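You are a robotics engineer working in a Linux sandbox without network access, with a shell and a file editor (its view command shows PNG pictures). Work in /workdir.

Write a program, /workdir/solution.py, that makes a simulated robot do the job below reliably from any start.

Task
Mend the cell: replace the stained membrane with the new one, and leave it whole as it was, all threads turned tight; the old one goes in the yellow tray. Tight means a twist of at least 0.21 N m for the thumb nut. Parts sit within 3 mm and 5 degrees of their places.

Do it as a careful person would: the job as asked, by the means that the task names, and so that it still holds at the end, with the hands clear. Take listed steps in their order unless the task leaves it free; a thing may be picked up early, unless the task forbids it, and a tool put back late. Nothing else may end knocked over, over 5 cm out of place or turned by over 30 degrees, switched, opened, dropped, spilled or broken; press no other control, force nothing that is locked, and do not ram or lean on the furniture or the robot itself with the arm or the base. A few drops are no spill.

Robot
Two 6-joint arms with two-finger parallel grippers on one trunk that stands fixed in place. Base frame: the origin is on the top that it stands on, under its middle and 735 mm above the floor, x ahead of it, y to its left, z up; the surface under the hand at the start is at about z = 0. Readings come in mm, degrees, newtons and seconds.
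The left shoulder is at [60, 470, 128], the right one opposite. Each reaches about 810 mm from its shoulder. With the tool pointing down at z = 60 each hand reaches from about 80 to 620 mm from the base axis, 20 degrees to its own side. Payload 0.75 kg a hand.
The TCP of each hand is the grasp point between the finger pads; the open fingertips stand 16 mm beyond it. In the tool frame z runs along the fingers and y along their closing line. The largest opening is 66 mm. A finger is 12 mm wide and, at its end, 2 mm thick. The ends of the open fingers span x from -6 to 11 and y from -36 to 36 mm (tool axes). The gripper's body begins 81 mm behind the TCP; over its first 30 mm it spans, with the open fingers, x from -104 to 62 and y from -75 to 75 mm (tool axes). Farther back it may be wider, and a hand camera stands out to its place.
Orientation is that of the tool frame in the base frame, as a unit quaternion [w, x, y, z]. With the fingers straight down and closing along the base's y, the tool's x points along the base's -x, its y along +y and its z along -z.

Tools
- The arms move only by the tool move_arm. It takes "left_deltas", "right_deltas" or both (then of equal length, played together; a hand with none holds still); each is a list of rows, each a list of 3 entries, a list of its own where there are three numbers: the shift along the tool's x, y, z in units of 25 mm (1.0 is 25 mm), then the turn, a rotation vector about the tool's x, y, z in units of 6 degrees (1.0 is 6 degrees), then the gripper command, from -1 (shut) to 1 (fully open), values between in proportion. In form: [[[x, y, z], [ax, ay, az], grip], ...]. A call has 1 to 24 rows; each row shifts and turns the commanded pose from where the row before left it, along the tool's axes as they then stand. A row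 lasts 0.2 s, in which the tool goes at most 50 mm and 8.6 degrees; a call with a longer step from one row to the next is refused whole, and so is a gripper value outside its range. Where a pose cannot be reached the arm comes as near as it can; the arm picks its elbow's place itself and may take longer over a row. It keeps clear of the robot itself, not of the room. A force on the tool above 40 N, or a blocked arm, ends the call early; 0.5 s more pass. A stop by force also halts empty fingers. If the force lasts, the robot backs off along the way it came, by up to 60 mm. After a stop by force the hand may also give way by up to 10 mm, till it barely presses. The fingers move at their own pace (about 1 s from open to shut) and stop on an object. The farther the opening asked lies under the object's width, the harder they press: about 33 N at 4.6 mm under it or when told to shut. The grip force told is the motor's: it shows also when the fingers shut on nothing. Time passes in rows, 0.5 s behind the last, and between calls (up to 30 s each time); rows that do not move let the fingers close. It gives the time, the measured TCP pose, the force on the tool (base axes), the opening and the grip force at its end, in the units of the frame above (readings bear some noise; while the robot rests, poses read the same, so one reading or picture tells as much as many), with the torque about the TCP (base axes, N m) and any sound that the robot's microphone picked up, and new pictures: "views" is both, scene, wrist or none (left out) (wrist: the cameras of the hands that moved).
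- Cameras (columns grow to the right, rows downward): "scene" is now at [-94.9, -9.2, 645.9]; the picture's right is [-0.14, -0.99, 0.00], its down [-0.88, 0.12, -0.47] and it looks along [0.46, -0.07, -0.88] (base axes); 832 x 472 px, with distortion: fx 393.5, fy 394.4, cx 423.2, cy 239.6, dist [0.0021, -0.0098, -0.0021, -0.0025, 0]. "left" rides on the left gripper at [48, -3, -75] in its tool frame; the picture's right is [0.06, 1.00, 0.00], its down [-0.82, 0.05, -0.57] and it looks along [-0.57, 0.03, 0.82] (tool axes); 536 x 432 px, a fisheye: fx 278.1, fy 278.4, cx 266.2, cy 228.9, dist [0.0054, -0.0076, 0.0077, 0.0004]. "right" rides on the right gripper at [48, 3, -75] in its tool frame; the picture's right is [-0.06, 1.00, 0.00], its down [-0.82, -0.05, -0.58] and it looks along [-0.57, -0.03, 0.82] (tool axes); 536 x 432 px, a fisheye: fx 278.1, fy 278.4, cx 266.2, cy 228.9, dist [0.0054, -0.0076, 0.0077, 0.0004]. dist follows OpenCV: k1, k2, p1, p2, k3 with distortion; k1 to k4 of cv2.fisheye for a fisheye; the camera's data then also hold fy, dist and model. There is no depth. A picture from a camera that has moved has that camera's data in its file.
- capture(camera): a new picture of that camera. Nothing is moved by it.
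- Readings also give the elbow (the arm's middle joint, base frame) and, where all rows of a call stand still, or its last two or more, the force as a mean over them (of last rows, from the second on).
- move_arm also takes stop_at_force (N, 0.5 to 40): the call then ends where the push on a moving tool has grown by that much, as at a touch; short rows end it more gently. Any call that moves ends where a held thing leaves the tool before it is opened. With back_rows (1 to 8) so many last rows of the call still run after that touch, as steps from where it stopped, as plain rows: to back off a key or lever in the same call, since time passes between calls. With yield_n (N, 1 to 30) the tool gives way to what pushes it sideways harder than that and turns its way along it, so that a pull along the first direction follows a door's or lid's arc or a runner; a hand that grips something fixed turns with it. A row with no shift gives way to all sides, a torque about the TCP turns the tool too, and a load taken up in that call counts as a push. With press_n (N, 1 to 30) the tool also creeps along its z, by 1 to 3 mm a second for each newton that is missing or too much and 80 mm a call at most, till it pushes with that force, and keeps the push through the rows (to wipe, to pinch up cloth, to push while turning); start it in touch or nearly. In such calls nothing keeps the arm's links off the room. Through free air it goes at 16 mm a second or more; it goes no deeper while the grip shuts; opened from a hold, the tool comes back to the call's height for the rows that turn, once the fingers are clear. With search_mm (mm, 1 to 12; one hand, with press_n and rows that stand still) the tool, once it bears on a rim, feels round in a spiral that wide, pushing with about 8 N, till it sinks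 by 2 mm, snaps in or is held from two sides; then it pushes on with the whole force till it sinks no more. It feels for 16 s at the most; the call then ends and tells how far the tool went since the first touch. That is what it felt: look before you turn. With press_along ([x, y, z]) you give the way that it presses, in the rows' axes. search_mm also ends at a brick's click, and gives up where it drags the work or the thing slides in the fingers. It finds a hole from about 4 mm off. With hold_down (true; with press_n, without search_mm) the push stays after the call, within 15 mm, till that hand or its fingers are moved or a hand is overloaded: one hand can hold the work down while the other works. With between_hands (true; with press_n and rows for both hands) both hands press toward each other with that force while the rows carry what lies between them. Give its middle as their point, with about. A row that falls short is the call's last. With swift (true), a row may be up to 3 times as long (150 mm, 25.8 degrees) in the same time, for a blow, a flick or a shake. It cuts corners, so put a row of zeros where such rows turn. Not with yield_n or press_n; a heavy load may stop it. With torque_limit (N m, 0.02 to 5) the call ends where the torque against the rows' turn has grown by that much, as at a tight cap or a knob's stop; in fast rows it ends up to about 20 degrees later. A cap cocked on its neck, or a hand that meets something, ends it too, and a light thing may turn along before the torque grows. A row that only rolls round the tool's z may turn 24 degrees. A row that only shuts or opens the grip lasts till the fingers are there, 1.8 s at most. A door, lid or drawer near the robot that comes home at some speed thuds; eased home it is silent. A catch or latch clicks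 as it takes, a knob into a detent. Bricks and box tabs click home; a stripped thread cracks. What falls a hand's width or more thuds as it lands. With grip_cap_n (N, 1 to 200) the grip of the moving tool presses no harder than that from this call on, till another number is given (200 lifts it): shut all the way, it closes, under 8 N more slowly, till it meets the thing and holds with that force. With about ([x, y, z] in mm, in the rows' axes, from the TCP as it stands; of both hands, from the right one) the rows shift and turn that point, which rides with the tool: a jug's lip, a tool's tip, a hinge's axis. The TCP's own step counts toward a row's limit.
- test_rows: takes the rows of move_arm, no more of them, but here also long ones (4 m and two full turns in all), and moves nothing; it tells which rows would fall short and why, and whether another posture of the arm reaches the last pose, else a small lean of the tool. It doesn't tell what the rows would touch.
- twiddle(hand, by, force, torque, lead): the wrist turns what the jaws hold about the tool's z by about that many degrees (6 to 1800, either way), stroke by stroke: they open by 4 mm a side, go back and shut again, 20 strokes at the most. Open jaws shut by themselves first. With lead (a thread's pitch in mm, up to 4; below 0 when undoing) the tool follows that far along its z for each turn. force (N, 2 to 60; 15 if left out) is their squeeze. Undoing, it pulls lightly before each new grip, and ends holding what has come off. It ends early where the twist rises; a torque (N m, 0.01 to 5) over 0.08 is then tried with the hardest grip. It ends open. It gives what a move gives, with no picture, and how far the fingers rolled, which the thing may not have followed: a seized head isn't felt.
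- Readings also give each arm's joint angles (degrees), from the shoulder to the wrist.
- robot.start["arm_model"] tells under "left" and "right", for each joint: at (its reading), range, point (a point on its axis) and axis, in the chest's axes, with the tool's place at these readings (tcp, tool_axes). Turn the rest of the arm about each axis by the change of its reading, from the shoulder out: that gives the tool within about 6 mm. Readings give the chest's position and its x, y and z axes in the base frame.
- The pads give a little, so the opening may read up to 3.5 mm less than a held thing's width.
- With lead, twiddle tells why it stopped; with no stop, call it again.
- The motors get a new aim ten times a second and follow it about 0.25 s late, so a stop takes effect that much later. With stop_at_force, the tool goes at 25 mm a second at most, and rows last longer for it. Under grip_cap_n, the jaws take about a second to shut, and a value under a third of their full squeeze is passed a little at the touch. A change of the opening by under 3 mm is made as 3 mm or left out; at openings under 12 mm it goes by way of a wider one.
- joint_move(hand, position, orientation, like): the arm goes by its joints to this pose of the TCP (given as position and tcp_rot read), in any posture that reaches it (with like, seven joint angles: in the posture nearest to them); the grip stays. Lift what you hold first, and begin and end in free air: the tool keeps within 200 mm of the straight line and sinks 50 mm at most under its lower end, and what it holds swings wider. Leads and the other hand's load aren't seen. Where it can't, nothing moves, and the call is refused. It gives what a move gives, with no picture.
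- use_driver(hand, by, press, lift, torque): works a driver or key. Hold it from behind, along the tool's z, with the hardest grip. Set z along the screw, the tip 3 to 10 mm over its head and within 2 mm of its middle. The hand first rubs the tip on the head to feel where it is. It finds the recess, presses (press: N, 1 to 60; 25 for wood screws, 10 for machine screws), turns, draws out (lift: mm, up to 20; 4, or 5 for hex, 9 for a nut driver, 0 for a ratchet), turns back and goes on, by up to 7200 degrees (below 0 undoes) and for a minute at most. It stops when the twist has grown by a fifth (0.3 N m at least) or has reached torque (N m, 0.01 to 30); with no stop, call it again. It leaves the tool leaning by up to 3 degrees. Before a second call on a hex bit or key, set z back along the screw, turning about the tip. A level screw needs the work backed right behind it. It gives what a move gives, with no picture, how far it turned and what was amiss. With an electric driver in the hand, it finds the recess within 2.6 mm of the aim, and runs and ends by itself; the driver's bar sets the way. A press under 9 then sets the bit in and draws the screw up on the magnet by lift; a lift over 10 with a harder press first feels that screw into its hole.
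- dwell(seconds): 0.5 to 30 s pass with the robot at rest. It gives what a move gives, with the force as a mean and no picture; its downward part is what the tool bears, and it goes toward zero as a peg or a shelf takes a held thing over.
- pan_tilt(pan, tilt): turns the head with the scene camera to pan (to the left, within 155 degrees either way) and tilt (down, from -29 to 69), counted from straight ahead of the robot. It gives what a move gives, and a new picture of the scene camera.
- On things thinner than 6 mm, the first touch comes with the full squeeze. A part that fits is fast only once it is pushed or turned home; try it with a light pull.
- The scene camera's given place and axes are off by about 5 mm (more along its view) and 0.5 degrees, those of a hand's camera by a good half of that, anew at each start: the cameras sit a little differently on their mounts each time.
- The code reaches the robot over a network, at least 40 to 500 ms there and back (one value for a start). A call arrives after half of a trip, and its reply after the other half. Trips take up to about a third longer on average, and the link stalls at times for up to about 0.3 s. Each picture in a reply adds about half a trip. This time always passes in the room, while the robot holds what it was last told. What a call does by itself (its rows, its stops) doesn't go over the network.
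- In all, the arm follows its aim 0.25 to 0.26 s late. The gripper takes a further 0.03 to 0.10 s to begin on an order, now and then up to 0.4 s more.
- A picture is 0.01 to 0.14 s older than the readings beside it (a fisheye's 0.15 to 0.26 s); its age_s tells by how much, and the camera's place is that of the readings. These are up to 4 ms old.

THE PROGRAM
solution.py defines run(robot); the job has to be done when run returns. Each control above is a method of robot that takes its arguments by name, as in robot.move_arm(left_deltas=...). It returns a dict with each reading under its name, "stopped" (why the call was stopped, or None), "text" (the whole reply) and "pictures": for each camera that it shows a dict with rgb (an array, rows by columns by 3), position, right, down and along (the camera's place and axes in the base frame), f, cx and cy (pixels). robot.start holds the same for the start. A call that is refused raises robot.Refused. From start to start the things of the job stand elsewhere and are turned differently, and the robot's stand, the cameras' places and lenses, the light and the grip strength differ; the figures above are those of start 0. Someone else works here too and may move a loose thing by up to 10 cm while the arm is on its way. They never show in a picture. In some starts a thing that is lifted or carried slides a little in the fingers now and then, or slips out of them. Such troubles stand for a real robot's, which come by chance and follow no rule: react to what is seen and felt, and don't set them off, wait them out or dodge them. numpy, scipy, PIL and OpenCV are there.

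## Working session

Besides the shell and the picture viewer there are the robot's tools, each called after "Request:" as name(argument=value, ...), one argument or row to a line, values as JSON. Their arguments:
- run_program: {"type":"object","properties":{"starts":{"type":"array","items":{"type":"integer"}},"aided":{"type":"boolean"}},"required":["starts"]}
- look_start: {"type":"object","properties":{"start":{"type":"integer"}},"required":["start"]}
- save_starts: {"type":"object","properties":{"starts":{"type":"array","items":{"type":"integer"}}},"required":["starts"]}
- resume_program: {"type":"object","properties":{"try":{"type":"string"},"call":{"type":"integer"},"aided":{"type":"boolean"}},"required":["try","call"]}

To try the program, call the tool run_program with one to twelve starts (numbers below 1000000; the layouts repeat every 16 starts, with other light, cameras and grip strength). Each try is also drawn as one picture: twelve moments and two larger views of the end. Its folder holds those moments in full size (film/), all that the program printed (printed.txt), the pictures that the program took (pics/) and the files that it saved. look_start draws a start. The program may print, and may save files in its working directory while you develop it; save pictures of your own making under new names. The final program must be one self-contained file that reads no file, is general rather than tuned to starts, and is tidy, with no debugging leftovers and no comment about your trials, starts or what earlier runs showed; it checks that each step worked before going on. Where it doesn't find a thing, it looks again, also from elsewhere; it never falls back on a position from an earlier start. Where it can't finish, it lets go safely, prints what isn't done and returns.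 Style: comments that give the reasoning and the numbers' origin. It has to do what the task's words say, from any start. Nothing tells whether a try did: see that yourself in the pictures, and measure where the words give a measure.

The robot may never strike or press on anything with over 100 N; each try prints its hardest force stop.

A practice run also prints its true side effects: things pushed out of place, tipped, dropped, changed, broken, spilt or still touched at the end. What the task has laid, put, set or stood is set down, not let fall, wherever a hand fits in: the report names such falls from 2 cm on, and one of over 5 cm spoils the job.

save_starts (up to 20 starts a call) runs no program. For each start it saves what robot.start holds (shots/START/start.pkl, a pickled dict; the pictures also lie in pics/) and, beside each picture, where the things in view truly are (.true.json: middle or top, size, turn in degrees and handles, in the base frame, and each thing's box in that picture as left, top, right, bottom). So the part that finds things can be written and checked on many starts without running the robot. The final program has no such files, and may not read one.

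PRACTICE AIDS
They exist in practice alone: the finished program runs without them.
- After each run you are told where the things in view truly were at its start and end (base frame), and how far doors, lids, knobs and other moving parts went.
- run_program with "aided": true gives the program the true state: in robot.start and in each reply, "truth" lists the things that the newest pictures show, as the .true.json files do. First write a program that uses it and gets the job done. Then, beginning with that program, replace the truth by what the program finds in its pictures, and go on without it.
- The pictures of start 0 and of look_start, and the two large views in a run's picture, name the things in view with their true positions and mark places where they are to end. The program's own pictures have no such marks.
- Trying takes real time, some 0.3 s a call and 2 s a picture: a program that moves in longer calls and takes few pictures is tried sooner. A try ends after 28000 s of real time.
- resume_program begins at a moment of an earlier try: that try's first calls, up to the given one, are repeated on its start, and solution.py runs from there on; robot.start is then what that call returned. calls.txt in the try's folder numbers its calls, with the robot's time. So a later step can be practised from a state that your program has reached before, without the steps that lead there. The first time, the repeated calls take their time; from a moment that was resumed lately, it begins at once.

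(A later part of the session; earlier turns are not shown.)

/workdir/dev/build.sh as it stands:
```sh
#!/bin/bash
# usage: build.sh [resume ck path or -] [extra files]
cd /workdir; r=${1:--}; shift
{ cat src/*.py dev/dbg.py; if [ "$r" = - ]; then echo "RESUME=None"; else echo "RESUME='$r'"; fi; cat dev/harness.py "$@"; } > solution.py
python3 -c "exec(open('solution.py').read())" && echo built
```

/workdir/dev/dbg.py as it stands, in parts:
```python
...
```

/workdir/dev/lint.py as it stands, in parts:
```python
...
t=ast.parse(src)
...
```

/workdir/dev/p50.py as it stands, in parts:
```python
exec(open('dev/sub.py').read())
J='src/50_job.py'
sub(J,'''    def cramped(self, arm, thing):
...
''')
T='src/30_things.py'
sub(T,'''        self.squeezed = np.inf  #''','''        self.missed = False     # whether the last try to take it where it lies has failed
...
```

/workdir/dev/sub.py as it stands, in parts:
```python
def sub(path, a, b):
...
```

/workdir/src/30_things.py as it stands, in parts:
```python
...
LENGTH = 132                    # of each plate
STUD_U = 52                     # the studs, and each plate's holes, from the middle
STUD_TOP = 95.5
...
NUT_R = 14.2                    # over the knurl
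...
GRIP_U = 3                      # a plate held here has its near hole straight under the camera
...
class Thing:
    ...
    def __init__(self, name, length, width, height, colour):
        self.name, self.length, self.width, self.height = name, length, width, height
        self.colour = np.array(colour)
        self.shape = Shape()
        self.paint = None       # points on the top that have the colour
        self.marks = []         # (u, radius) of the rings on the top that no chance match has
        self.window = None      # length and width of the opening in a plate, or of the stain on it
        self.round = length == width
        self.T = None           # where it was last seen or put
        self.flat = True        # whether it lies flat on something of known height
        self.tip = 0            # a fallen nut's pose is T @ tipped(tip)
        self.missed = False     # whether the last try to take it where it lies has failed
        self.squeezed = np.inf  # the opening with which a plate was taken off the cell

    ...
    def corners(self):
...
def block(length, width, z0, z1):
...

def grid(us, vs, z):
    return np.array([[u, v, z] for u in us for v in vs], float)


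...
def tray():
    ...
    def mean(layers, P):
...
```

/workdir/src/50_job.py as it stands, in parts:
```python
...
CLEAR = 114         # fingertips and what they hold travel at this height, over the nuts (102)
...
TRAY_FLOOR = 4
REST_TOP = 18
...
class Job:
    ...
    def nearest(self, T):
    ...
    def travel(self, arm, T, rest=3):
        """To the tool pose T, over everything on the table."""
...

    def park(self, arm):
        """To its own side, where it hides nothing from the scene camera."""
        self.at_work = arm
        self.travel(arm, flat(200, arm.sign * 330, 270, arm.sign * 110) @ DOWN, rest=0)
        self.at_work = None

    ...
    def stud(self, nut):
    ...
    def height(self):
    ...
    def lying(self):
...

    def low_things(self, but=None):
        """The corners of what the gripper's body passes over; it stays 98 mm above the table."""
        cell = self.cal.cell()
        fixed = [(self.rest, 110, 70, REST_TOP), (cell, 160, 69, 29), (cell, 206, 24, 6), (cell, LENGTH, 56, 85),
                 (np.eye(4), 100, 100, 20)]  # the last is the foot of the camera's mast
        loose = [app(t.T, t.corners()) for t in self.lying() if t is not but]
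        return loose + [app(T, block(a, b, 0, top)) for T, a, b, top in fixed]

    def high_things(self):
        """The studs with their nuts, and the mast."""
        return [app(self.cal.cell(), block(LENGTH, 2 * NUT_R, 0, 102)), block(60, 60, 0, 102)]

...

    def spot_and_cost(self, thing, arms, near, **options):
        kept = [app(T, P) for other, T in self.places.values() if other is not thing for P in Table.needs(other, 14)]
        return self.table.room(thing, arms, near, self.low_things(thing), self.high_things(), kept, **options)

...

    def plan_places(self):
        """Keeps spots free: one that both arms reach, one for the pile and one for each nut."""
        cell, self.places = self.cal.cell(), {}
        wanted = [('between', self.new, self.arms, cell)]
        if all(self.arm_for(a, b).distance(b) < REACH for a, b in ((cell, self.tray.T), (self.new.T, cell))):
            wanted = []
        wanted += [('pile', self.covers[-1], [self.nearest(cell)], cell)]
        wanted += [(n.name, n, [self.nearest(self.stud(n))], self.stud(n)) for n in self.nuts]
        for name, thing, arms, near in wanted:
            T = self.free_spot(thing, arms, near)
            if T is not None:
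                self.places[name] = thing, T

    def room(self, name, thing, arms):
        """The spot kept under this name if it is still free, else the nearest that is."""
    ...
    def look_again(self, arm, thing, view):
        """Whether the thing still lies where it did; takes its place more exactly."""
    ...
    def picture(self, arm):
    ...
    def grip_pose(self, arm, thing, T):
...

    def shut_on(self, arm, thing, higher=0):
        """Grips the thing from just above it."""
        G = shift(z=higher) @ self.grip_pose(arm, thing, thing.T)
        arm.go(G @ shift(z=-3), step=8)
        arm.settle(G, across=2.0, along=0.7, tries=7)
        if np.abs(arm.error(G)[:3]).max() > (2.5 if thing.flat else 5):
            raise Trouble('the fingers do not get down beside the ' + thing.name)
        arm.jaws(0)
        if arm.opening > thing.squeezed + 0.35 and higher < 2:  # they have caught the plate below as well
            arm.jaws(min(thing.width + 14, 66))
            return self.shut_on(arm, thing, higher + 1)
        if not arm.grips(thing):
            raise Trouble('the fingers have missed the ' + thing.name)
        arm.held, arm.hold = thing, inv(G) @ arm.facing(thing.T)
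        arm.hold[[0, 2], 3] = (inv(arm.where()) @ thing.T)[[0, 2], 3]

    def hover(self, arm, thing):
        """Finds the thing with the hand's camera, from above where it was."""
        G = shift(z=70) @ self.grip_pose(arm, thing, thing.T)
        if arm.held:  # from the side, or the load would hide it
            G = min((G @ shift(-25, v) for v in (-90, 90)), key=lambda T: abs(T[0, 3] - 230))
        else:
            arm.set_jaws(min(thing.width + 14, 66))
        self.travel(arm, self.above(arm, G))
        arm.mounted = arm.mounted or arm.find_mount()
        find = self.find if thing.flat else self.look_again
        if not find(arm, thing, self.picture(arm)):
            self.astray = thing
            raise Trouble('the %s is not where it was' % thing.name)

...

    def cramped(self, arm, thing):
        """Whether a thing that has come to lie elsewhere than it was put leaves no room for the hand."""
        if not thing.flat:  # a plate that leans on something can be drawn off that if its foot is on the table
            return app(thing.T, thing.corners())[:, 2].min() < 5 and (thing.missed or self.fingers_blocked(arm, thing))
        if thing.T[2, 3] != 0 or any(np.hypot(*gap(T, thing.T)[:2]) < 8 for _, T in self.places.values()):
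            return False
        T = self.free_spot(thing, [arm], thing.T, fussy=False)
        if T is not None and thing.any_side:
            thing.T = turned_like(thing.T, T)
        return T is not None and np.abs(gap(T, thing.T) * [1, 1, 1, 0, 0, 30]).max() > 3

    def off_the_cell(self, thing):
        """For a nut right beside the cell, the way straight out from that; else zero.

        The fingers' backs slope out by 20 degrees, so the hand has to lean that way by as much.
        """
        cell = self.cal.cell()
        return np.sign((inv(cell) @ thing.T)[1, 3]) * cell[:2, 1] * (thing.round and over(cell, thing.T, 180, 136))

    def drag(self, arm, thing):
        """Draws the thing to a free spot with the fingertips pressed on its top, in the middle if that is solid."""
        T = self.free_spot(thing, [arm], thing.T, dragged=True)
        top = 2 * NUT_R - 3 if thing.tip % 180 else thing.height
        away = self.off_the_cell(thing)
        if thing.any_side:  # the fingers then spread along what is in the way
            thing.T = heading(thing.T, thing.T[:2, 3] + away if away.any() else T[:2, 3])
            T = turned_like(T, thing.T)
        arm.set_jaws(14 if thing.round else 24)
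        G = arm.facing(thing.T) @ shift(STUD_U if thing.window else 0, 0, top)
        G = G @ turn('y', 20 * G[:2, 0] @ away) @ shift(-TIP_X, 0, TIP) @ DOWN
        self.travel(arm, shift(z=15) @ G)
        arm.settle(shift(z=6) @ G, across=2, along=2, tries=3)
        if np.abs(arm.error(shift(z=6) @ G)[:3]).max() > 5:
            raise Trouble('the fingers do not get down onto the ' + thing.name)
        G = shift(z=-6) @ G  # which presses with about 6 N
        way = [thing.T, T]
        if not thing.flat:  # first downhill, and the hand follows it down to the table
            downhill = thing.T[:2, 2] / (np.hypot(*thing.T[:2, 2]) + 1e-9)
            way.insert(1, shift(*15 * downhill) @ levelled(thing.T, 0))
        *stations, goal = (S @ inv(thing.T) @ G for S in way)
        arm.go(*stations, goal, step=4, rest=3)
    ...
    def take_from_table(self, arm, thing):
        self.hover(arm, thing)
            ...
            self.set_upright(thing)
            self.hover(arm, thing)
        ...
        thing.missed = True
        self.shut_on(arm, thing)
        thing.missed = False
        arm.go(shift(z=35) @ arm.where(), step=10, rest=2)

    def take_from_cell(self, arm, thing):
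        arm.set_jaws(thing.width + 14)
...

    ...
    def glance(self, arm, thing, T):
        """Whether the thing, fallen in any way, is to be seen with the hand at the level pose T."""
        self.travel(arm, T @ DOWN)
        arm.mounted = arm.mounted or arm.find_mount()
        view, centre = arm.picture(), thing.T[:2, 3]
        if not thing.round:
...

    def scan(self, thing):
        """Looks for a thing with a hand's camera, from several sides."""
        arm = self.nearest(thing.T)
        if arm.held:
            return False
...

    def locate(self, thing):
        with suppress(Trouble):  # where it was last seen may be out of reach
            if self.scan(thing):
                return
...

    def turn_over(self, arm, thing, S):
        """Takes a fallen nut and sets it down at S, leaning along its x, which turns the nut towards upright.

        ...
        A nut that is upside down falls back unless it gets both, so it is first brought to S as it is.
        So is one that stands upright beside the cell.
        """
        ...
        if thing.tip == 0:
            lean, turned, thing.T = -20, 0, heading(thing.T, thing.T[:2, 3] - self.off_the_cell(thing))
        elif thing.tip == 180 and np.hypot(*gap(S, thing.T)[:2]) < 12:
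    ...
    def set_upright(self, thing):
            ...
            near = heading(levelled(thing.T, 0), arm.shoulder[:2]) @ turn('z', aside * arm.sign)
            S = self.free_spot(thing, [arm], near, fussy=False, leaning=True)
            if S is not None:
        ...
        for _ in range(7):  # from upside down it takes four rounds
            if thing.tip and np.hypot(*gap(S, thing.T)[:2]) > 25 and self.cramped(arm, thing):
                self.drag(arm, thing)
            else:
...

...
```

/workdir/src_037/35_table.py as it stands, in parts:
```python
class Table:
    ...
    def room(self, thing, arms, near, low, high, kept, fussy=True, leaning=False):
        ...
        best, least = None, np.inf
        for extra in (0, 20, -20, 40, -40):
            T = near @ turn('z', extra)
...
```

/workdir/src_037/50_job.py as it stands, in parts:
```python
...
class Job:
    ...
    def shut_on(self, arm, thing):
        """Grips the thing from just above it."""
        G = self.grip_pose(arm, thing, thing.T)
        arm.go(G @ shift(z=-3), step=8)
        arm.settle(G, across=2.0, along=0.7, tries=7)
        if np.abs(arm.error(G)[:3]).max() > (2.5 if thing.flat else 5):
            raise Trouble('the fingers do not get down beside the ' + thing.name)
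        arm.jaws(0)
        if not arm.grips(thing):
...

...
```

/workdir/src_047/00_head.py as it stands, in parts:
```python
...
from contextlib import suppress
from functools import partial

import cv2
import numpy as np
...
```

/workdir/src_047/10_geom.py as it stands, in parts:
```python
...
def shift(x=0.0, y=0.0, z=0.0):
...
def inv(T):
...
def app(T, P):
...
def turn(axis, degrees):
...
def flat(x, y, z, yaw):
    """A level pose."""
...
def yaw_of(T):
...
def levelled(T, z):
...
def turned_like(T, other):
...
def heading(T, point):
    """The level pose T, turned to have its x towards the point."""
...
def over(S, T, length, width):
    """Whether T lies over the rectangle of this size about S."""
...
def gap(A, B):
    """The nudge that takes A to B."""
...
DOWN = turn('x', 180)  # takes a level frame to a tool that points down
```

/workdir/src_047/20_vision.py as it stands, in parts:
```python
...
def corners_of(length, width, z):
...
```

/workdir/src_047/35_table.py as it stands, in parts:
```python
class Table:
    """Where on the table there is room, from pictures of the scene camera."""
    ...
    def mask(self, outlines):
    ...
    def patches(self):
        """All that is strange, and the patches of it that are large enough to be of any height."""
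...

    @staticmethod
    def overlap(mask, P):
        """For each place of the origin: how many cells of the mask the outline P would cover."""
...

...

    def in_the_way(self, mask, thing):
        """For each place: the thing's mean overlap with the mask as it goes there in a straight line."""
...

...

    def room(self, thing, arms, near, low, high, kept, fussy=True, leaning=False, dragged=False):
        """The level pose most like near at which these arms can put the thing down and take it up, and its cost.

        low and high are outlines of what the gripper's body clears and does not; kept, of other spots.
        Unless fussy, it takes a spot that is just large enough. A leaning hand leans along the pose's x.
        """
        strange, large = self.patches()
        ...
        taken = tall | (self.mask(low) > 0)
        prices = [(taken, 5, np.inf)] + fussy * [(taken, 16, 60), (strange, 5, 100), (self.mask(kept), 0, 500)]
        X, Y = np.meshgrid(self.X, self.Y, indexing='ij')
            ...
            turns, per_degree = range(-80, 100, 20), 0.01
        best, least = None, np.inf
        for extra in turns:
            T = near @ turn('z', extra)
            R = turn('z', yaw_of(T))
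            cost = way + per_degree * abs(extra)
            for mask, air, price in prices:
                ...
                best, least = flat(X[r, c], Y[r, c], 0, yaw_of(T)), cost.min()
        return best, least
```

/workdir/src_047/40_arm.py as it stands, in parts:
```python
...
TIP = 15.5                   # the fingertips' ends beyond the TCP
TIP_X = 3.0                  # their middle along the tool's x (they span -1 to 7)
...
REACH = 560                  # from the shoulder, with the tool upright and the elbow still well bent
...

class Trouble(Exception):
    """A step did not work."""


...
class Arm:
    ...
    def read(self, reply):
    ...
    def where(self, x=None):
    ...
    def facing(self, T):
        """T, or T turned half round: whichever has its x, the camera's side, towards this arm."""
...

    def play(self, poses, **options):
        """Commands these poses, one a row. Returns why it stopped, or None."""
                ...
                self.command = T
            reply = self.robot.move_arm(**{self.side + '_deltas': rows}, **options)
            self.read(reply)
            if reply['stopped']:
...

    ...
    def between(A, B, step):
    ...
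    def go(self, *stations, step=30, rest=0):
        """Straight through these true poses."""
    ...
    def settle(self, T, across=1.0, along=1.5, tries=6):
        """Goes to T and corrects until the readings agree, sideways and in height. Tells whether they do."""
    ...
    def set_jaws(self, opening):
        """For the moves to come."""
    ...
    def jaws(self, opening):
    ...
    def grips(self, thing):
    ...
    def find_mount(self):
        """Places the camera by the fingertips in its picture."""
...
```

View /workdir/dev/m.png

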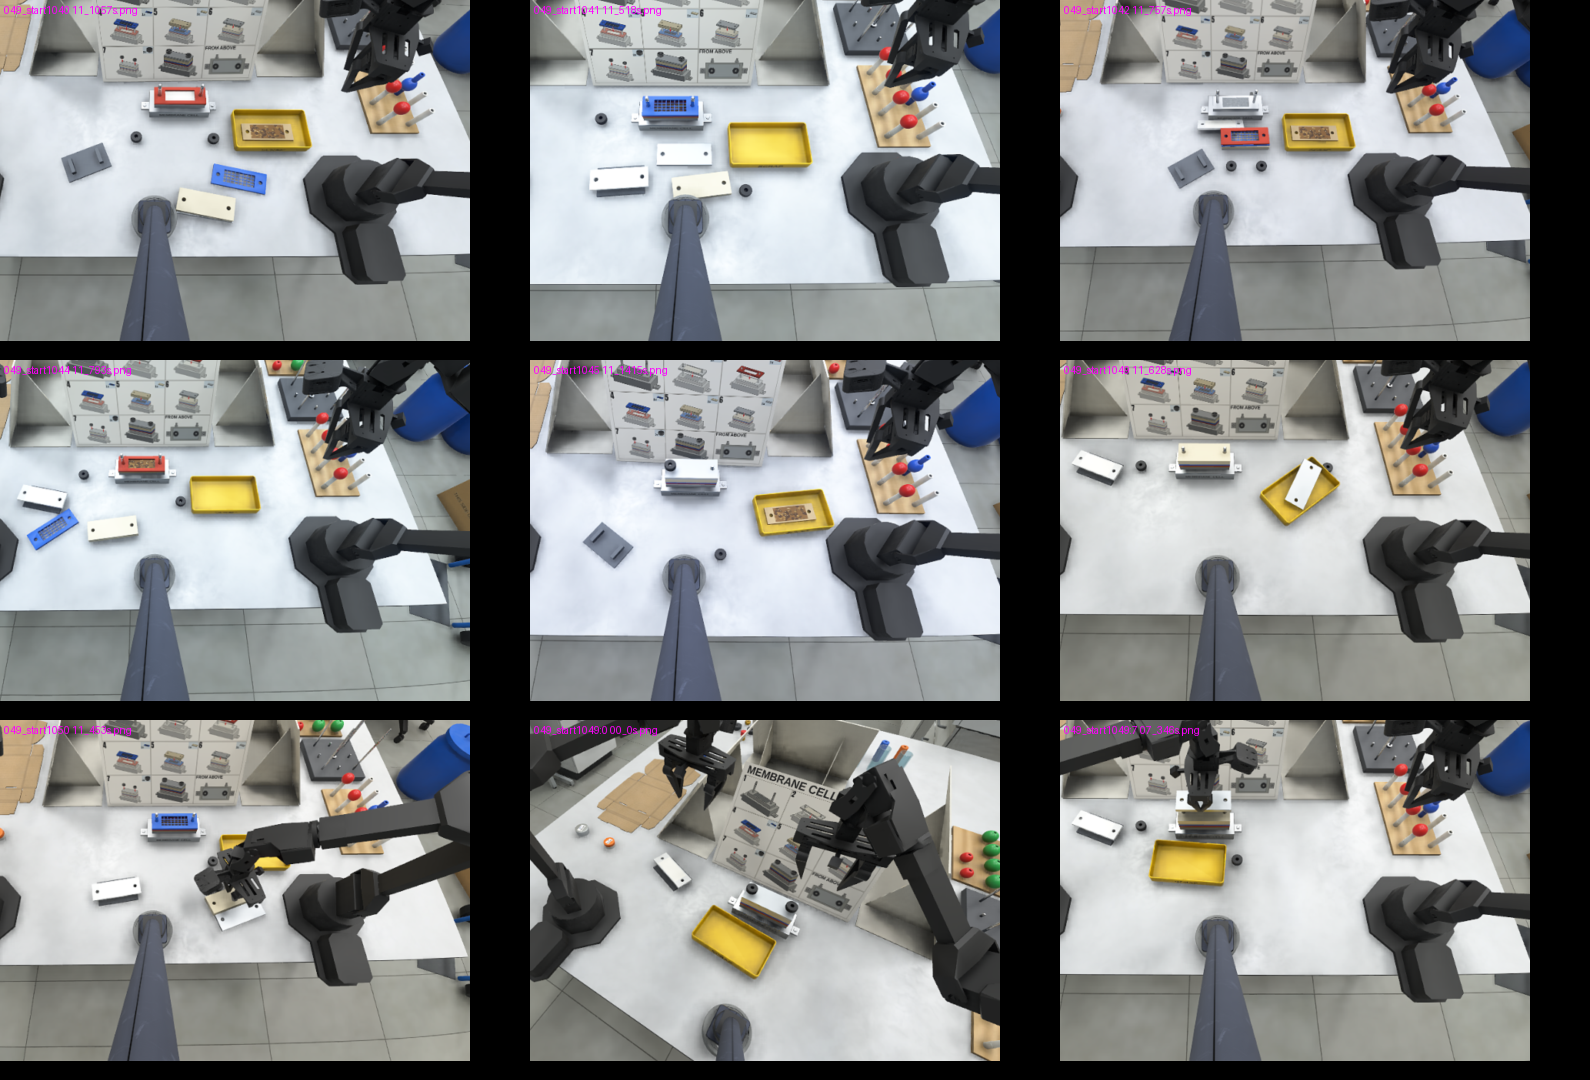

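```bash
cd /workdir; cat > dev/x12.py <<'E'
def experiment(job):
    arm=job.arms[1]; job.park(job.arms[0]); job.park(arm)
    job.travel(arm, flat(200,-150,150,-90)@DOWN)
    def test(G):
        rows=[]; c=arm.command
        for T in (shift(z=110)@G,G):
            g=gap(c,T); c=T; rows.append([list(g[:3]/25),list(np.degrees(g[3:])/6),0.5])
        return job.robot.test_rows(right_deltas=rows)
    r=test(flat(200,-100,20,-90)@DOWN); _print({k:str(v)[:300] for k,v in r.items() if 'left_' not in k and 'right_' not in k})
    r=test(flat(70,-20,20,-90)@DOWN); _print({k:str(v)[:500] for k,v in r.items() if 'left_' not in k and 'right_' not in k})
    bad=lambda G:'short by' in test(G)['text']
    def least(f,lo,hi):
        if bad(f(hi)): return -1
        for _ in range(5):
            m=(lo+hi)/2
            if bad(f(m)): lo=m
            else: hi=m
        return round(hi)
    for d in (0,-45,-80):
        for lean in (0,25):
            _print('mast dir',d,'lean',lean,[(y,least(lambda r:turn('z',d)@shift(r,0,2)@turn('y',lean)@turn('z',y)@shift(z=TIP)@DOWN,40,170)) for y in (0,-45,-90,-135,180,90,45)])
    for d in (90,45):
        _print('shoulder dir',d,[(y,least(lambda r:shift(*arm.shoulder[:2])@turn('z',d)@shift(r,0,2)@turn('z',y)@shift(z=TIP)@DOWN,100,260)) for y in (180,135,90,-135,-90)])
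E
bash dev/build.sh - dev/x12.py
```

```text
built
```

Request:
run_program(
  starts=[1041],
  aided=true,
)

```text
start 1041: the program ran to its end; ended at 53 s after 302 calls; force stops 0; side effects: none; picture: runs/050_start1041/film.png
truly, at the start (base frame, mm): new membrane middle [93.0, 150.0, 21.0], turned -86.0 degrees; seal frame middle [260.0, 35.0, 51.0], turned -90.0 degrees; feed spacer middle [260.0, 35.0, 57.0], turned -90.0 degrees; cover block middle [260.0, 35.0, 69.0], turned -90.0 degrees; clamp plate middle [260.0, 35.0, 81.0], turned -90.0 degrees; thumb nut middle [260.0, 87.0, 93.0], turned -90.0 degrees; thumb nut middle [260.0, -17.0, 93.0], turned -90.0 degrees; stained membrane middle [260.0, 35.0, 45.0], turned -90.0 degrees; yellow tray inside top [180.0, -200.0, 4.0], turned -90.0 degrees; cell leaflet middle [454.0, 35.0, 133.0], turned -90.0 degrees; tray middle [180.0, -200.0, 14.0], turned -90.0 degrees; model leaflet middle [570.0, -291.0, 133.0], turned 0.0 degrees; membrane rest middle [93.0, 150.0, 9.0], turned -86.0 degrees; box leaflet middle [570.0, 362.0, 133.0], turned -180.0 degrees; oxygen stem middle [332.0, -500.0, 53.0], turned 90.0 degrees; oxygen stem middle [395.0, -500.0, 53.0], turned 90.0 degrees
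truly, at the end (base frame, mm): new membrane middle [93.0, 150.0, 21.0], turned -86.0 degrees; seal frame middle [260.0, 35.0, 51.0], turned -90.0 degrees; feed spacer middle [260.0, 35.0, 57.0], turned -90.0 degrees; cover block middle [260.0, 35.0, 69.0], turned -90.0 degrees; clamp plate middle [260.0, 35.0, 81.0], turned -90.0 degrees; thumb nut middle [260.0, 87.0, 93.0], turned -90.0 degrees; thumb nut middle [260.0, -17.0, 93.0], turned -90.0 degrees; stained membrane middle [260.0, 35.0, 45.0], turned -90.0 degrees; yellow tray inside top [180.0, -200.0, 4.0], turned -90.0 degrees; tray middle [180.0, -200.0, 14.0], turned -90.0 degrees; cell leaflet middle [454.0, 35.0, 133.0], turned -90.0 degrees; membrane rest middle [93.0, 150.0, 9.0], turned -86.0 degrees; desiccant pot middle [250.0, 570.0, 10.0], turned 175.0 degrees; oxygen stem middle [205.0, -500.0, 53.0], turned 90.0 degrees; oxygen stem middle [269.0, -500.0, 53.0], turned 90.0 degrees; oxygen stem middle [332.0, -500.0, 53.0], turned 90.0 degrees
truly, parts that move: brown sample box right front ear turns from 90 (shut) to 0 (open) degrees: -0 at the start, -0 to -0 on the way, -0 at the end
{'stopped': 'None', 'text': 'every row is in reach', 'every row is in reach': '', 'truth': "[{'name': 'new membrane', 'centre': [93.0, 150.0, 21.0], 'size': [132.0, 48.0, 6.0], 'yaw': -86.0, 'tilt': 0, 'foot_top_z': [18.0, 24.0]}, {'name': 'seal frame', 'centre': [260.0, 35.0, 51.0], 'size': [132.0, 50.0, 6.0], 'yaw': -90.0, 'tilt': 0, 'foot_top_z': [48.0, 54.0]}, {'name': 'feed spacer', '", 'pictures': '{}'}
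{'stopped': 'None', 'text': "right hand would fall short: row 2 (row 2: the arm would meet the robot's body; short by 69.0 mm and 0.0 degrees; no clear posture reaches the last pose from here)", 'right hand would fall short': "row 2 (row 2: the arm would meet the robot's body; short by 69.0 mm and 0.0 degrees; no clear posture reaches the last pose from here)", 'truth': "[{'name': 'new membrane', 'centre': [93.0, 150.0, 21.0], 'size': [132.0, 48.0, 6.0], 'yaw': -86.0, 'tilt': 0, 'foot_top_z': [18.0, 24.0]}, {'name': 'seal frame', 'centre': [260.0, 35.0, 51.0], 'size': [132.0, 50.0, 6.0], 'yaw': -90.0, 'tilt': 0, 'foot_top_z': [48.0, 54.0]}, {'name': 'feed spacer', 'centre': [260.0, 35.0, 57.0], 'size': [132.0, 52.0, 7.0], 'yaw': -90.0, 'tilt': 0, 'foot_top_z': [54.0, 61.0]}, {'name': 'cover block', 'centre': [260.0, 35.0, 69.0], 'size': [132.0, 54.0, 16.0], 'yaw", 'pictures': '{}'}
mast dir 0 lean 0 [(0, 117), (-45, 97), (-90, 105), (-135, 93), (180, 77), (90, -1), (45, 93)]
mast dir 0 lean 25 [(0, 48), (-45, 77), (-90, 85), (-135, 77), (180, 52), (90, -1), (45, 72)]
mast dir -45 lean 0 [(0, 125), (-45, 101), (-90, 109), (-135, 93), (180, 89), (90, 105), (45, 93)]
mast dir -45 lean 25 [(0, 56), (-45, 77), (-90, 89), (-135, 81), (180, 56), (90, -1), (45, 72)]
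mast dir -80 lean 0 [(0, 133), (-45, 101), (-90, 109), (-135, 97), (180, 105), (90, 109), (45, 105)]
mast dir -80 lean 25 [(0, 64), (-45, 81), (-90, 89), (-135, 85), (180, 60), (90, 93), (45, 77)]
shoulder dir 90 [(180, 135), (135, 155), (90, 170), (-135, 170), (-90, 170)]
shoulder dir 45 [(180, 135), (135, 175), (90, 175), (-135, 170), (-90, 175)]
```

```bash
cd /workdir; cp src_047/*.py src/; cat > dev/p51.py <<'E'
exec(open('dev/sub.py').read())
def cut(path,a,b,new):
    s=open(path).read(); assert s.count(a)==1 and s.count(b)==1,(a,b,s.count(a),s.count(b)); i,j=s.index(a),s.index(b); assert i<j; open(path,'w').write(s[:i]+new+s[j:])
H='src/30_things.py'; T='src/35_table.py'; A='src/40_arm.py'; J='src/50_job.py'
sub(H,'''        self.squeezed = np.inf  #''','''        self.misses = 0         # failed tries to take it up where it lies
        self.squeezed = np.inf  #''')
sub(H,'''def grid(us, vs, z):''','''def octagon(size, top):
    return np.vstack([block(size, 0.41 * size, 0, top), block(0.41 * size, size, 0, top)])


def grid(us, vs, z):''')
# ---- table
cut(T,'    def in_the_way(self','    @staticmethod\n    def needs(','''    def relief(self, solids):
        """The height of each place. Bare table counts as 4 mm lower, as a fingertip may well touch that."""
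        relief = np.where(self.patches()[1], 300, -4).astype(np.float32)
        for P in solids:
            relief = np.where(self.mask([P]), np.maximum(relief, np.float32(P[:, 2].max())), relief)
        return relief

    def depth(self, relief, P):
        """How far each point lies under the relief."""
        rows, cols = (np.clip(np.rint((P[..., k] - axis[0]) / 2).astype(int), 0, len(axis) - 1)
                      for k, axis in enumerate((self.X, self.Y)))
        return relief[rows, cols] - P[..., 2]

''')
sub(T,'low, high, kept, fussy=True, leaning=False, dragged=False):','low, high, kept, lane, leaning=False):')
sub(T,'''can put the thing down and take it up, and its cost.

        low and high are outlines of what the gripper's body clears and does not; kept, of other spots.
        Unless fussy, it takes a spot that is just large enough. A leaning hand leans along the pose's x.
''','''can put the thing down and take it up, or None.

        low and high are outlines of what the gripper's body clears and does not; kept and lane, of what
        had better stay free. A leaning hand leans along the pose's x and takes any spot that is large enough.
''')
cut(T,'        prices = [(taken, 5','        best, least = None','''        prices = [(taken, 5, np.inf)]  # counted in mm of way
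        if not leaning:
            prices += [(taken, 16, 60), (strange, 5, 100), (self.mask(kept), 0, 500), (self.mask([lane]), 0, 150)]
        X, Y = np.meshgrid(self.X, self.Y, indexing='ij')
        # The gripper's body. Leaning, it has to clear the sides of the cell too.
        air, u = (25, 70) if leaning else (10, GRIP_U - 21)
        body = corners_of(104 + 62 + 2 * air, 150 + 2 * air, 0) + [u, 0, 0]
''')
sub(T,'for extra in turns:','for extra in (0, 20, -20, 40, -40):')
sub(T,'cost = way + per_degree * abs(extra)','cost = np.hypot(X - near[0, 3], Y - near[1, 3]) + 4 * abs(extra)')
sub(T,'return best, least','return best')
# ---- arm
sub(A,'''class Trouble(Exception):''','''def hand_points(opening):
    """Tool-frame points on the fingers, which taper by about 20 degrees all round, and under the gripper's body."""
    fingers = [[x, side * (opening / 2 + out), TIP - up] for up in range(0, 96, 5) for side in (-1, 1)
               for out in (0, 2 + 0.38 * up) for x in np.linspace(-2 - 0.36 * up, 8 + 0.3 * up, 3 + up // 12)]
    body = grid(np.linspace(-104, 62, 20), np.linspace(-75, 75, 17), -81)
    return np.vstack([fingers, body[np.abs(body[:, :2]).min(1) < 40]])  # it is a cross


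class Trouble(Exception):''')
cut(A,'    def play(self, poses','            reply = self.robot.move_arm(','''    def rows(self, poses):
        steps = [gap(A, B) for A, B in zip([self.command] + poses, poses)]
        return {self.side + '_deltas': [[list(d[:3] / 25), list(np.degrees(d[3:]) / 6), self.grip] for d in steps]}

    def reaches(self, *stations):
        error = inv(self.where()) @ self.command
        return 'fall short' not in self.robot.test_rows(**self.rows([T @ error for T in stations]))['text']

    def play(self, poses, **options):
        """Commands these poses, one a row. Returns why it stopped, or None."""
        for first in range(0, len(poses), 24):
            some = poses[first:first + 24]
''')
sub(A,'''            reply = self.robot.move_arm(**{self.side + '_deltas': rows}, **options)
''','''            reply = self.robot.move_arm(**self.rows(some), **options)
            self.command = some[-1]
''')
# ---- job
sub(J,'''    def park(self, arm):''','''    def overhead(self, arm, T):
        """To the tool pose T for a look, but no nearer to the camera's mast than the hand can go."""
        self.travel(arm, shift(*T[:2, 3] * max(0, 125 / np.hypot(*T[:2, 3]) - 1)) @ T)
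        arm.mounted = arm.mounted or arm.find_mount()

    def park(self, arm):''')
sub(J,'''        self.travel(arm, self.above(arm, G))
        arm.mounted = arm.mounted or arm.find_mount()
''','''        self.overhead(arm, self.above(arm, G))
''')
sub(J,'''        self.travel(arm, T @ DOWN)
        arm.mounted = arm.mounted or arm.find_mount()
''','''        self.overhead(arm, T @ DOWN)
''')
cut(J,'    def low_things(self','    def high_things(self','''    def fixtures(self, stack_top):
        """The corners of the rest, the cell without its studs, and the foot of the camera's mast."""
        cell = [app(self.cal.cell(), block(length, width, 0, top))
                for length, width, top in ((160, 69, 29), (206, 24, 6), (LENGTH, 56, stack_top))]
        return cell + [app(self.rest, block(110, 70, 0, REST_TOP)), octagon(106, 20)]

    def low_things(self, but=None):
        """The corners of what the gripper's body passes over; it stays 98 mm above the table."""
        return self.fixtures(85) + [app(t.T, t.corners()) for t in self.lying() if t is not but]

''')
cut(J,'    def spot_and_cost(','    def plan_places(','''    def relief(self, but):
        solids = self.fixtures(self.height()) + [octagon(66, 300)]  # the mast, and what the arm keeps off it
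        solids += [app(self.stud(n), octagon(30, 102) if n in self.screwed else octagon(12, STUD_TOP))
                   for n in self.nuts]
        solids += [app(t.T, t.corners()) for t in self.lying() if t not in (but, self.tray)]
        solids += [app(self.tray.T, P) for s in (-1, 1) for P in
                   (block(6, 110, 0, 28) + [92 * s, 0, 0], block(190, 6, 0, 28) + [0, 52 * s, 0])]
        return self.table.relief(solids + [app(self.tray.T, block(190, 110, 0, TRAY_FLOOR))])

    def free_spot(self, thing, arms, near, leaning=False):
        kept = [app(T, P) for other, T in self.places.values() if other is not thing for P in Table.needs(other, 14)]
        # A plate that slips between the cell and the pile needs room there to be taken up again.
        lane = [app(self.cal.cell(), corners_of(200, 236, 0))]
        lane += [app(self.places['pile'][1], corners_of(170, 100, 0))] if 'pile' in self.places else []
        low, high = self.low_things(thing), self.high_things()
        return self.table.room(thing, arms, near, low, high, kept, np.vstack(lane), leaning)

''')
cut(J,'    def shut_on(self','    def hover(self','''    def shut_on(self, arm, thing, G, regrips=2):
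        """Grips the thing at the tool pose G, from just above that."""
        arm.go(G @ shift(z=-3), step=8)
        arm.settle(G, across=2.0, along=0.7, tries=7)
        if np.abs(arm.error(G)[:3]).max() > (2.5 if thing.flat else 5):
            raise Trouble('the fingers do not get down beside the ' + thing.name)
        opening = arm.opening
        arm.jaws(0)
        if arm.opening > thing.squeezed + 0.35 and regrips:  # they have caught the plate below as well
            arm.jaws(opening)
            return self.shut_on(arm, thing, shift(z=1) @ G, regrips - 1)
        if not arm.grips(thing):
            raise Trouble('the fingers have missed the ' + thing.name)
        arm.held, arm.hold = thing, inv(G) @ turned_like(thing.T, G)
        arm.hold[[0, 2], 3] = (inv(arm.where()) @ thing.T)[[0, 2], 3]

''')
cut(J,'    def cramped(self','    def take_from_cell(self','''    def grips(self, arm, thing, T):
        """Ways to take a thing that lies at T, the usual one first: the tool's pose and the opening."""
        if thing.round:
            turns = (0, 30, -30, 60, -60, 90) if thing.any_side else (0,)
            poses = [self.grip_pose(arm, thing, T @ turn('z', degrees)) for degrees in turns]
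        else:
            poses = [self.grip_pose(arm, thing, T) @ shift(u) for u in (0, 12, -12, 24, -24)]
        return [(G, min(66, thing.width + 2 * air)) for air in (7, 4) for G in poses]

    def ranked_grips(self, arm, thing):
        """The grips, each led by how many mm the hand would be in something else; the freest first."""
        relief = self.relief(thing)
        return sorted(((round(max(0, self.table.depth(relief, app(G, hand_points(opening))).max())), G, opening)
                       for G, opening in self.grips(arm, thing, thing.T)), key=lambda grip: grip[0])

    def take_from_table(self, arm, thing):
        self.hover(arm, thing)
        for _ in range(3):
            if not self.cramped(arm, thing):
                break
            if self.way_out(thing).any():  # under a leaning hand, a drag would tip the nut
                self.set_upright(thing)
            else:
                arm = self.drag(arm, thing)
            self.hover(arm, thing)
        _, G, opening = self.ranked_grips(arm, thing)[thing.misses % 3]
        grip = inv(thing.T) @ G
        arm.set_jaws(opening)
        thing.misses += 1  # until it is in the fingers
        for above in (50, 20):
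            self.travel(arm, thing.T @ grip @ shift(z=-above))
            if not self.look_again(arm, thing, arm.picture()):
                raise Trouble('the %s has been moved' % thing.name)
        self.shut_on(arm, thing, thing.T @ grip)
        thing.misses = 0
        arm.go(shift(z=35) @ arm.where(), step=10, rest=2)

''')
sub(J,'''        self.shut_on(arm, thing)
        thing.squeezed = arm.opening
        self.stack.remove(thing)
        arm.go(shift(z=CLEAR - thing.T[2, 3]) @ self.grip_pose(arm, thing, thing.T), step=6, rest=2)
''','''        G = self.grip_pose(arm, thing, thing.T)
        self.shut_on(arm, thing, G)
        thing.squeezed = arm.opening
        self.stack.remove(thing)
        arm.go(shift(z=CLEAR - thing.T[2, 3]) @ G, step=6, rest=2)
''')
sub(J,'thing.T[:2, 3] - self.off_the_cell(thing))','thing.T[:2, 3] - self.way_out(thing))')
sub(J,'near, fussy=False, leaning=True)','near, leaning=True)')
sub(J,'So is one that stands upright beside the cell.','So is one that stands upright beside something tall.')
sub(J,'''            if thing.tip and np.hypot(*gap(S, thing.T)[:2]) > 25 and self.cramped(arm, thing):
''','''            if thing.tip and np.hypot(*gap(S, thing.T)[:2]) > 25 and self.cramped(arm, thing):
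''')
sub(J,'''    def turn_over(self''','''    def cramped(self, arm, thing):
        """Whether a thing has to be moved before the hand has room for it, and rests on the table for that."""
        foot = min(app(thing.T, thing.corners()), key=lambda P: P[2])
        if foot[2] > 6 or over(self.tray.T, shift(*foot), 186, 106):
            return False
        if any(t is thing and np.hypot(*gap(T, thing.T)[:2]) < 8 for t, T in self.places.values()):
            return False
        return thing.misses > 1 or self.ranked_grips(arm, thing)[0][0] > 0

    def way_out(self, thing):
        """For a nut right beside the cell or the mast, the way straight out from that; else zero."""
        cell, radius = self.cal.cell(), np.hypot(*thing.T[:2, 3])
        if thing.round and radius < 110:
            return thing.T[:2, 3] / radius
        return np.sign((inv(cell) @ thing.T)[1, 3]) * cell[:2, 1] * (thing.round and over(cell, thing.T, 180, 136))

    def drag_goal(self, arm, thing):
        """The cost, in mm of way, and the pose of the nearest place where this hand would have room for the thing."""
        relief, start = self.relief(thing), levelled(thing.T, 0)
        ways = grid(*[np.arange(-180, 181, 4)] * 2, 0)
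        length, distance = (np.hypot(*P.T[:2]) for P in (ways, ways + start[:3, 3] - arm.shoulder))
        fine = (length > 10) & (ways[:, 0] + start[0, 3] > 50) & (distance > 215) & (distance < REACH - 15)
        ways, length = ways[fine], length[fine]
        sole = grid(*(np.linspace(-size / 2, size / 2, size // 12 + 1) for size in (thing.length, thing.width)), 1)
        goals = [(np.inf, None)]
        for extra in (0,) if thing.any_side else (0, 20, -20, 40, -40):
            passed = [app(start @ turn('z', k * extra), sole) + k * ways[:, None] for k in np.linspace(0.1, 1, 10)]
            # To push a nut along makes a plate's way about five times as dear.
            cost = length * (1 + 40 * np.mean([(self.table.depth(relief, P) > 0).mean(1) for P in passed], 0))
            T = start @ turn('z', extra)
            needs = np.array([np.vstack([app(T, sole), app(G, hand_points(opening))])
                              for G, opening in self.grips(arm, thing, T)])
            for air, price in ((10, abs(extra)), (4, abs(extra) + 40)):  # a drag ends some 5 mm off
                grown = cv2.dilate(relief, cv2.getStructuringElement(cv2.MORPH_ELLIPSE, (air + 1,) * 2))
                for k in np.argsort(cost):
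                    if cost[k] + price > goals[-1][0]:
                        break
                    if self.table.depth(grown, needs + ways[k]).max(1).min() < 0:
                        goals.append((cost[k] + price, shift(*ways[k]) @ T))
        return goals[-1]

    def press_pose(self, arm, thing, move, opening):
        """The tool pose with the fingertips on the thing's top from which the hand can best make the move, or None."""
        relief, hand, found = self.relief(thing), hand_points(opening), []
        top = 2 * NUT_R - 3 if thing.tip % 180 else thing.height
        solid = [0] * (thing.window is None) + [STUD_U, -STUD_U] * (not thing.round)
        for u, yaw, lean in product(solid, (0, 180, 90, 270), (0, 25, -25)):
            G = flat(*app(thing.T, [u, 0, top]), yaw_of(arm.facing(thing.T)) + yaw)
            G = G @ turn('y', lean) @ shift(-TIP_X, 0, TIP) @ DOWN
            path = [G] + arm.between(G, move @ G, 8)
            depth = max(self.table.depth(relief, app(T, hand)).max() for T in path)
            # Both tips should bear alike, and near its shoulder the arm is too stiff to press lightly.
            cost = 100 * abs(G[:3, 1] @ thing.T[:3, 2]) + max(0, 280 - min(map(arm.distance, path)))
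            if depth < 3:
                found.append((cost + 20 * max(depth, 0) + abs(lean) + abs(u) / 5 + 10 * (yaw > 0), G))
        return next((G for _, G in sorted(found, key=lambda f: f[0])
                     if arm.reaches(self.above(arm, G), G, move @ G)), None)

    def drag(self, arm, thing):
        """Draws the thing free, if there is a way, with the fingertips pressed on its top. Returns the arm at it."""
        arms = [a for a in self.arms if a is arm or a in self.knows_cell and a.distance(thing.T) < REACH]
        if len(arms) > 1:  # the other arm takes over if it has a much freer way
            arm = min(arms, key=lambda a: self.drag_goal(a, thing)[0] + 100 * (a is not arm))
        if arm is not self.at_work:
            self.travel(arm, self.above(arm, arm.where()))
            self.locate(thing, arm)
        T, opening = self.drag_goal(arm, thing)[1], 14 if thing.round else 20
        if T is None:
            return arm
        move = T @ inv(levelled(thing.T, 0))
        if thing.any_side:  # the fingers then spread along what is in the way
            thing.T = heading(thing.T, T[:2, 3])
        G = self.press_pose(arm, thing, move, opening)
        if G is None:
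            return arm
        arm.set_jaws(opening)
        self.travel(arm, shift(z=18) @ G)
        arm.settle(shift(z=8) @ G, across=2, along=2, tries=3)
        if np.abs(arm.error(shift(z=8) @ G)[:3]).max() > 5:
            raise Trouble('the fingers do not get down onto the ' + thing.name)
        press = shift(z=-np.clip(arm.distance(G) / 80, 3, 6))  # about 6 N
        arm.go(press @ G, step=4, rest=3)
        G = press @ shift(z=-arm.error(G)[2]) @ G  # from where they touch
        arm.go(G, move @ G, step=4, rest=3)
        arm.go(shift(*np.clip(arm.error(move @ G)[:2], -10, 10)) @ move @ G, step=4, rest=3)  # the loaded arm trails
        arm.go(shift(z=30) @ arm.where(), step=8)
        thing.T, thing.misses = T, 0
        if not thing.flat:  # it may have slid off its support on the way, or not at all
            self.locate(thing, arm)
        return arm

    def turn_over(self''')
sub(J,'''    def scan(self, thing):
        """Looks for a thing with a hand's camera, from several sides."""
        arm = self.nearest(thing.T)
''','''    def scan(self, thing, arm=None):
        """Looks for a thing with a hand's camera, from several sides."""
        arm = arm or self.nearest(thing.T)
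''')
sub(J,'''    def locate(self, thing):
        with suppress(Trouble):  # where it was last seen may be out of reach
            if self.scan(thing):''','''    def locate(self, thing, arm=None):
        with suppress(Trouble):  # where it was last seen may be out of reach
            if self.scan(thing, arm):''')
sub(J,'''            self.travel(arm, self.above(arm, arm.where()))
            self.locate(thing, arm)
''','''            self.locate(thing, arm)
''')
sub('src/00_head.py','from functools import partial\n','from functools import partial\nfrom itertools import product\n')
E
python3 dev/p51.py; python3 dev/lint.py; cat dev/lib.py | head -30; grep -n "def lint\|open(" dev/lint.py
```

```text
undefined set()
unused defs set() unused attrs set() unused names {'PER_ARM', 'MOST_TRIM'}
unknown attrs set()
long lines []
import glob
for _f in sorted(glob.glob('/workdir/src/*.py'))+['/workdir/dev/dbg.py']: exec(compile(open(_f).read(),_f,'exec'))
import json
from PIL import Image
def logview(run,e):
    for f in glob.glob('/workdir/runs/%s/pics/*_%s.json'%(run,e['side'])):
        j=json.load(open(f))
        if np.allclose(j['position'],e['pic']['position'],atol=1e-3) and abs(j['age_s']-e['pic']['age_s'])<1e-6:
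            return View(dict(e['pic'],rgb=np.array(Image.open(f[:-5]+'.png').convert('RGB'))))
2:src=''.join(open(f).read() for f in sorted(glob.glob('/workdir/src/*.py')))
```

```bash
cd /workdir; ls; wc -l src/*.py src_047/*.py; cp dev/solution_047.py solution.py; python3 -c "import ast;ast.parse(open('solution.py').read())"; ls dev | head -100
```

```text
dev
pics
runs
shots
solution.py
src
src_013
src_015
src_035
src_037
src_044
src_047
start0
    20 src/00_head.py
    90 src/10_geom.py
   235 src/20_vision.py
   229 src/30_things.py
   105 src/35_table.py
   344 src/40_arm.py
   925 src/50_job.py
    19 src_047/00_head.py
    90 src_047/10_geom.py
   235 src_047/20_vision.py
   224 src_047/30_things.py
   102 src_047/35_table.py
   331 src_047/40_arm.py
   844 src_047/50_job.py
  3793 total
ba.py
base0.py
build.sh
cal0.pkl
cal15.pkl
cal5.pkl
ck.py
dbg.py
endv.py
fsets.pkl
harness.py
job_collect.py
kin0.py
lib.py
lint.py
m.png
m2013.png
mont.py
p50.py
p51.py
rect.py
s1.pkl
s1.py
s2.py
s3.py
s4.py
s5.py
s6.pkl
s6.py
s7.py
short.py
solution_037.py
solution_047.py
sub.py
t1.py
t10.py
t11.py
t12.py
t13.py
t14.py
t15.py
t16.py
t17.py
t18.py
t19.py
t2.py
t20.py
t21.py
t22.py
t23.py
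t24.py
t25.py
t26.py
t3.py
t30.py
t31.py
t32.py
t33.py
t34.py
t35.py
t36.py
t4.py
t40.py
t41.py
t42.py
t5.py
t6.py
t7.py
t8.py
t9.py
tw.py
vis0.py
x1.py
x10.py
x11.py
x12.py
x2.py
x3.py
x4.py
x5.py
x6.py
x7.py
x8.py
x9.py
```

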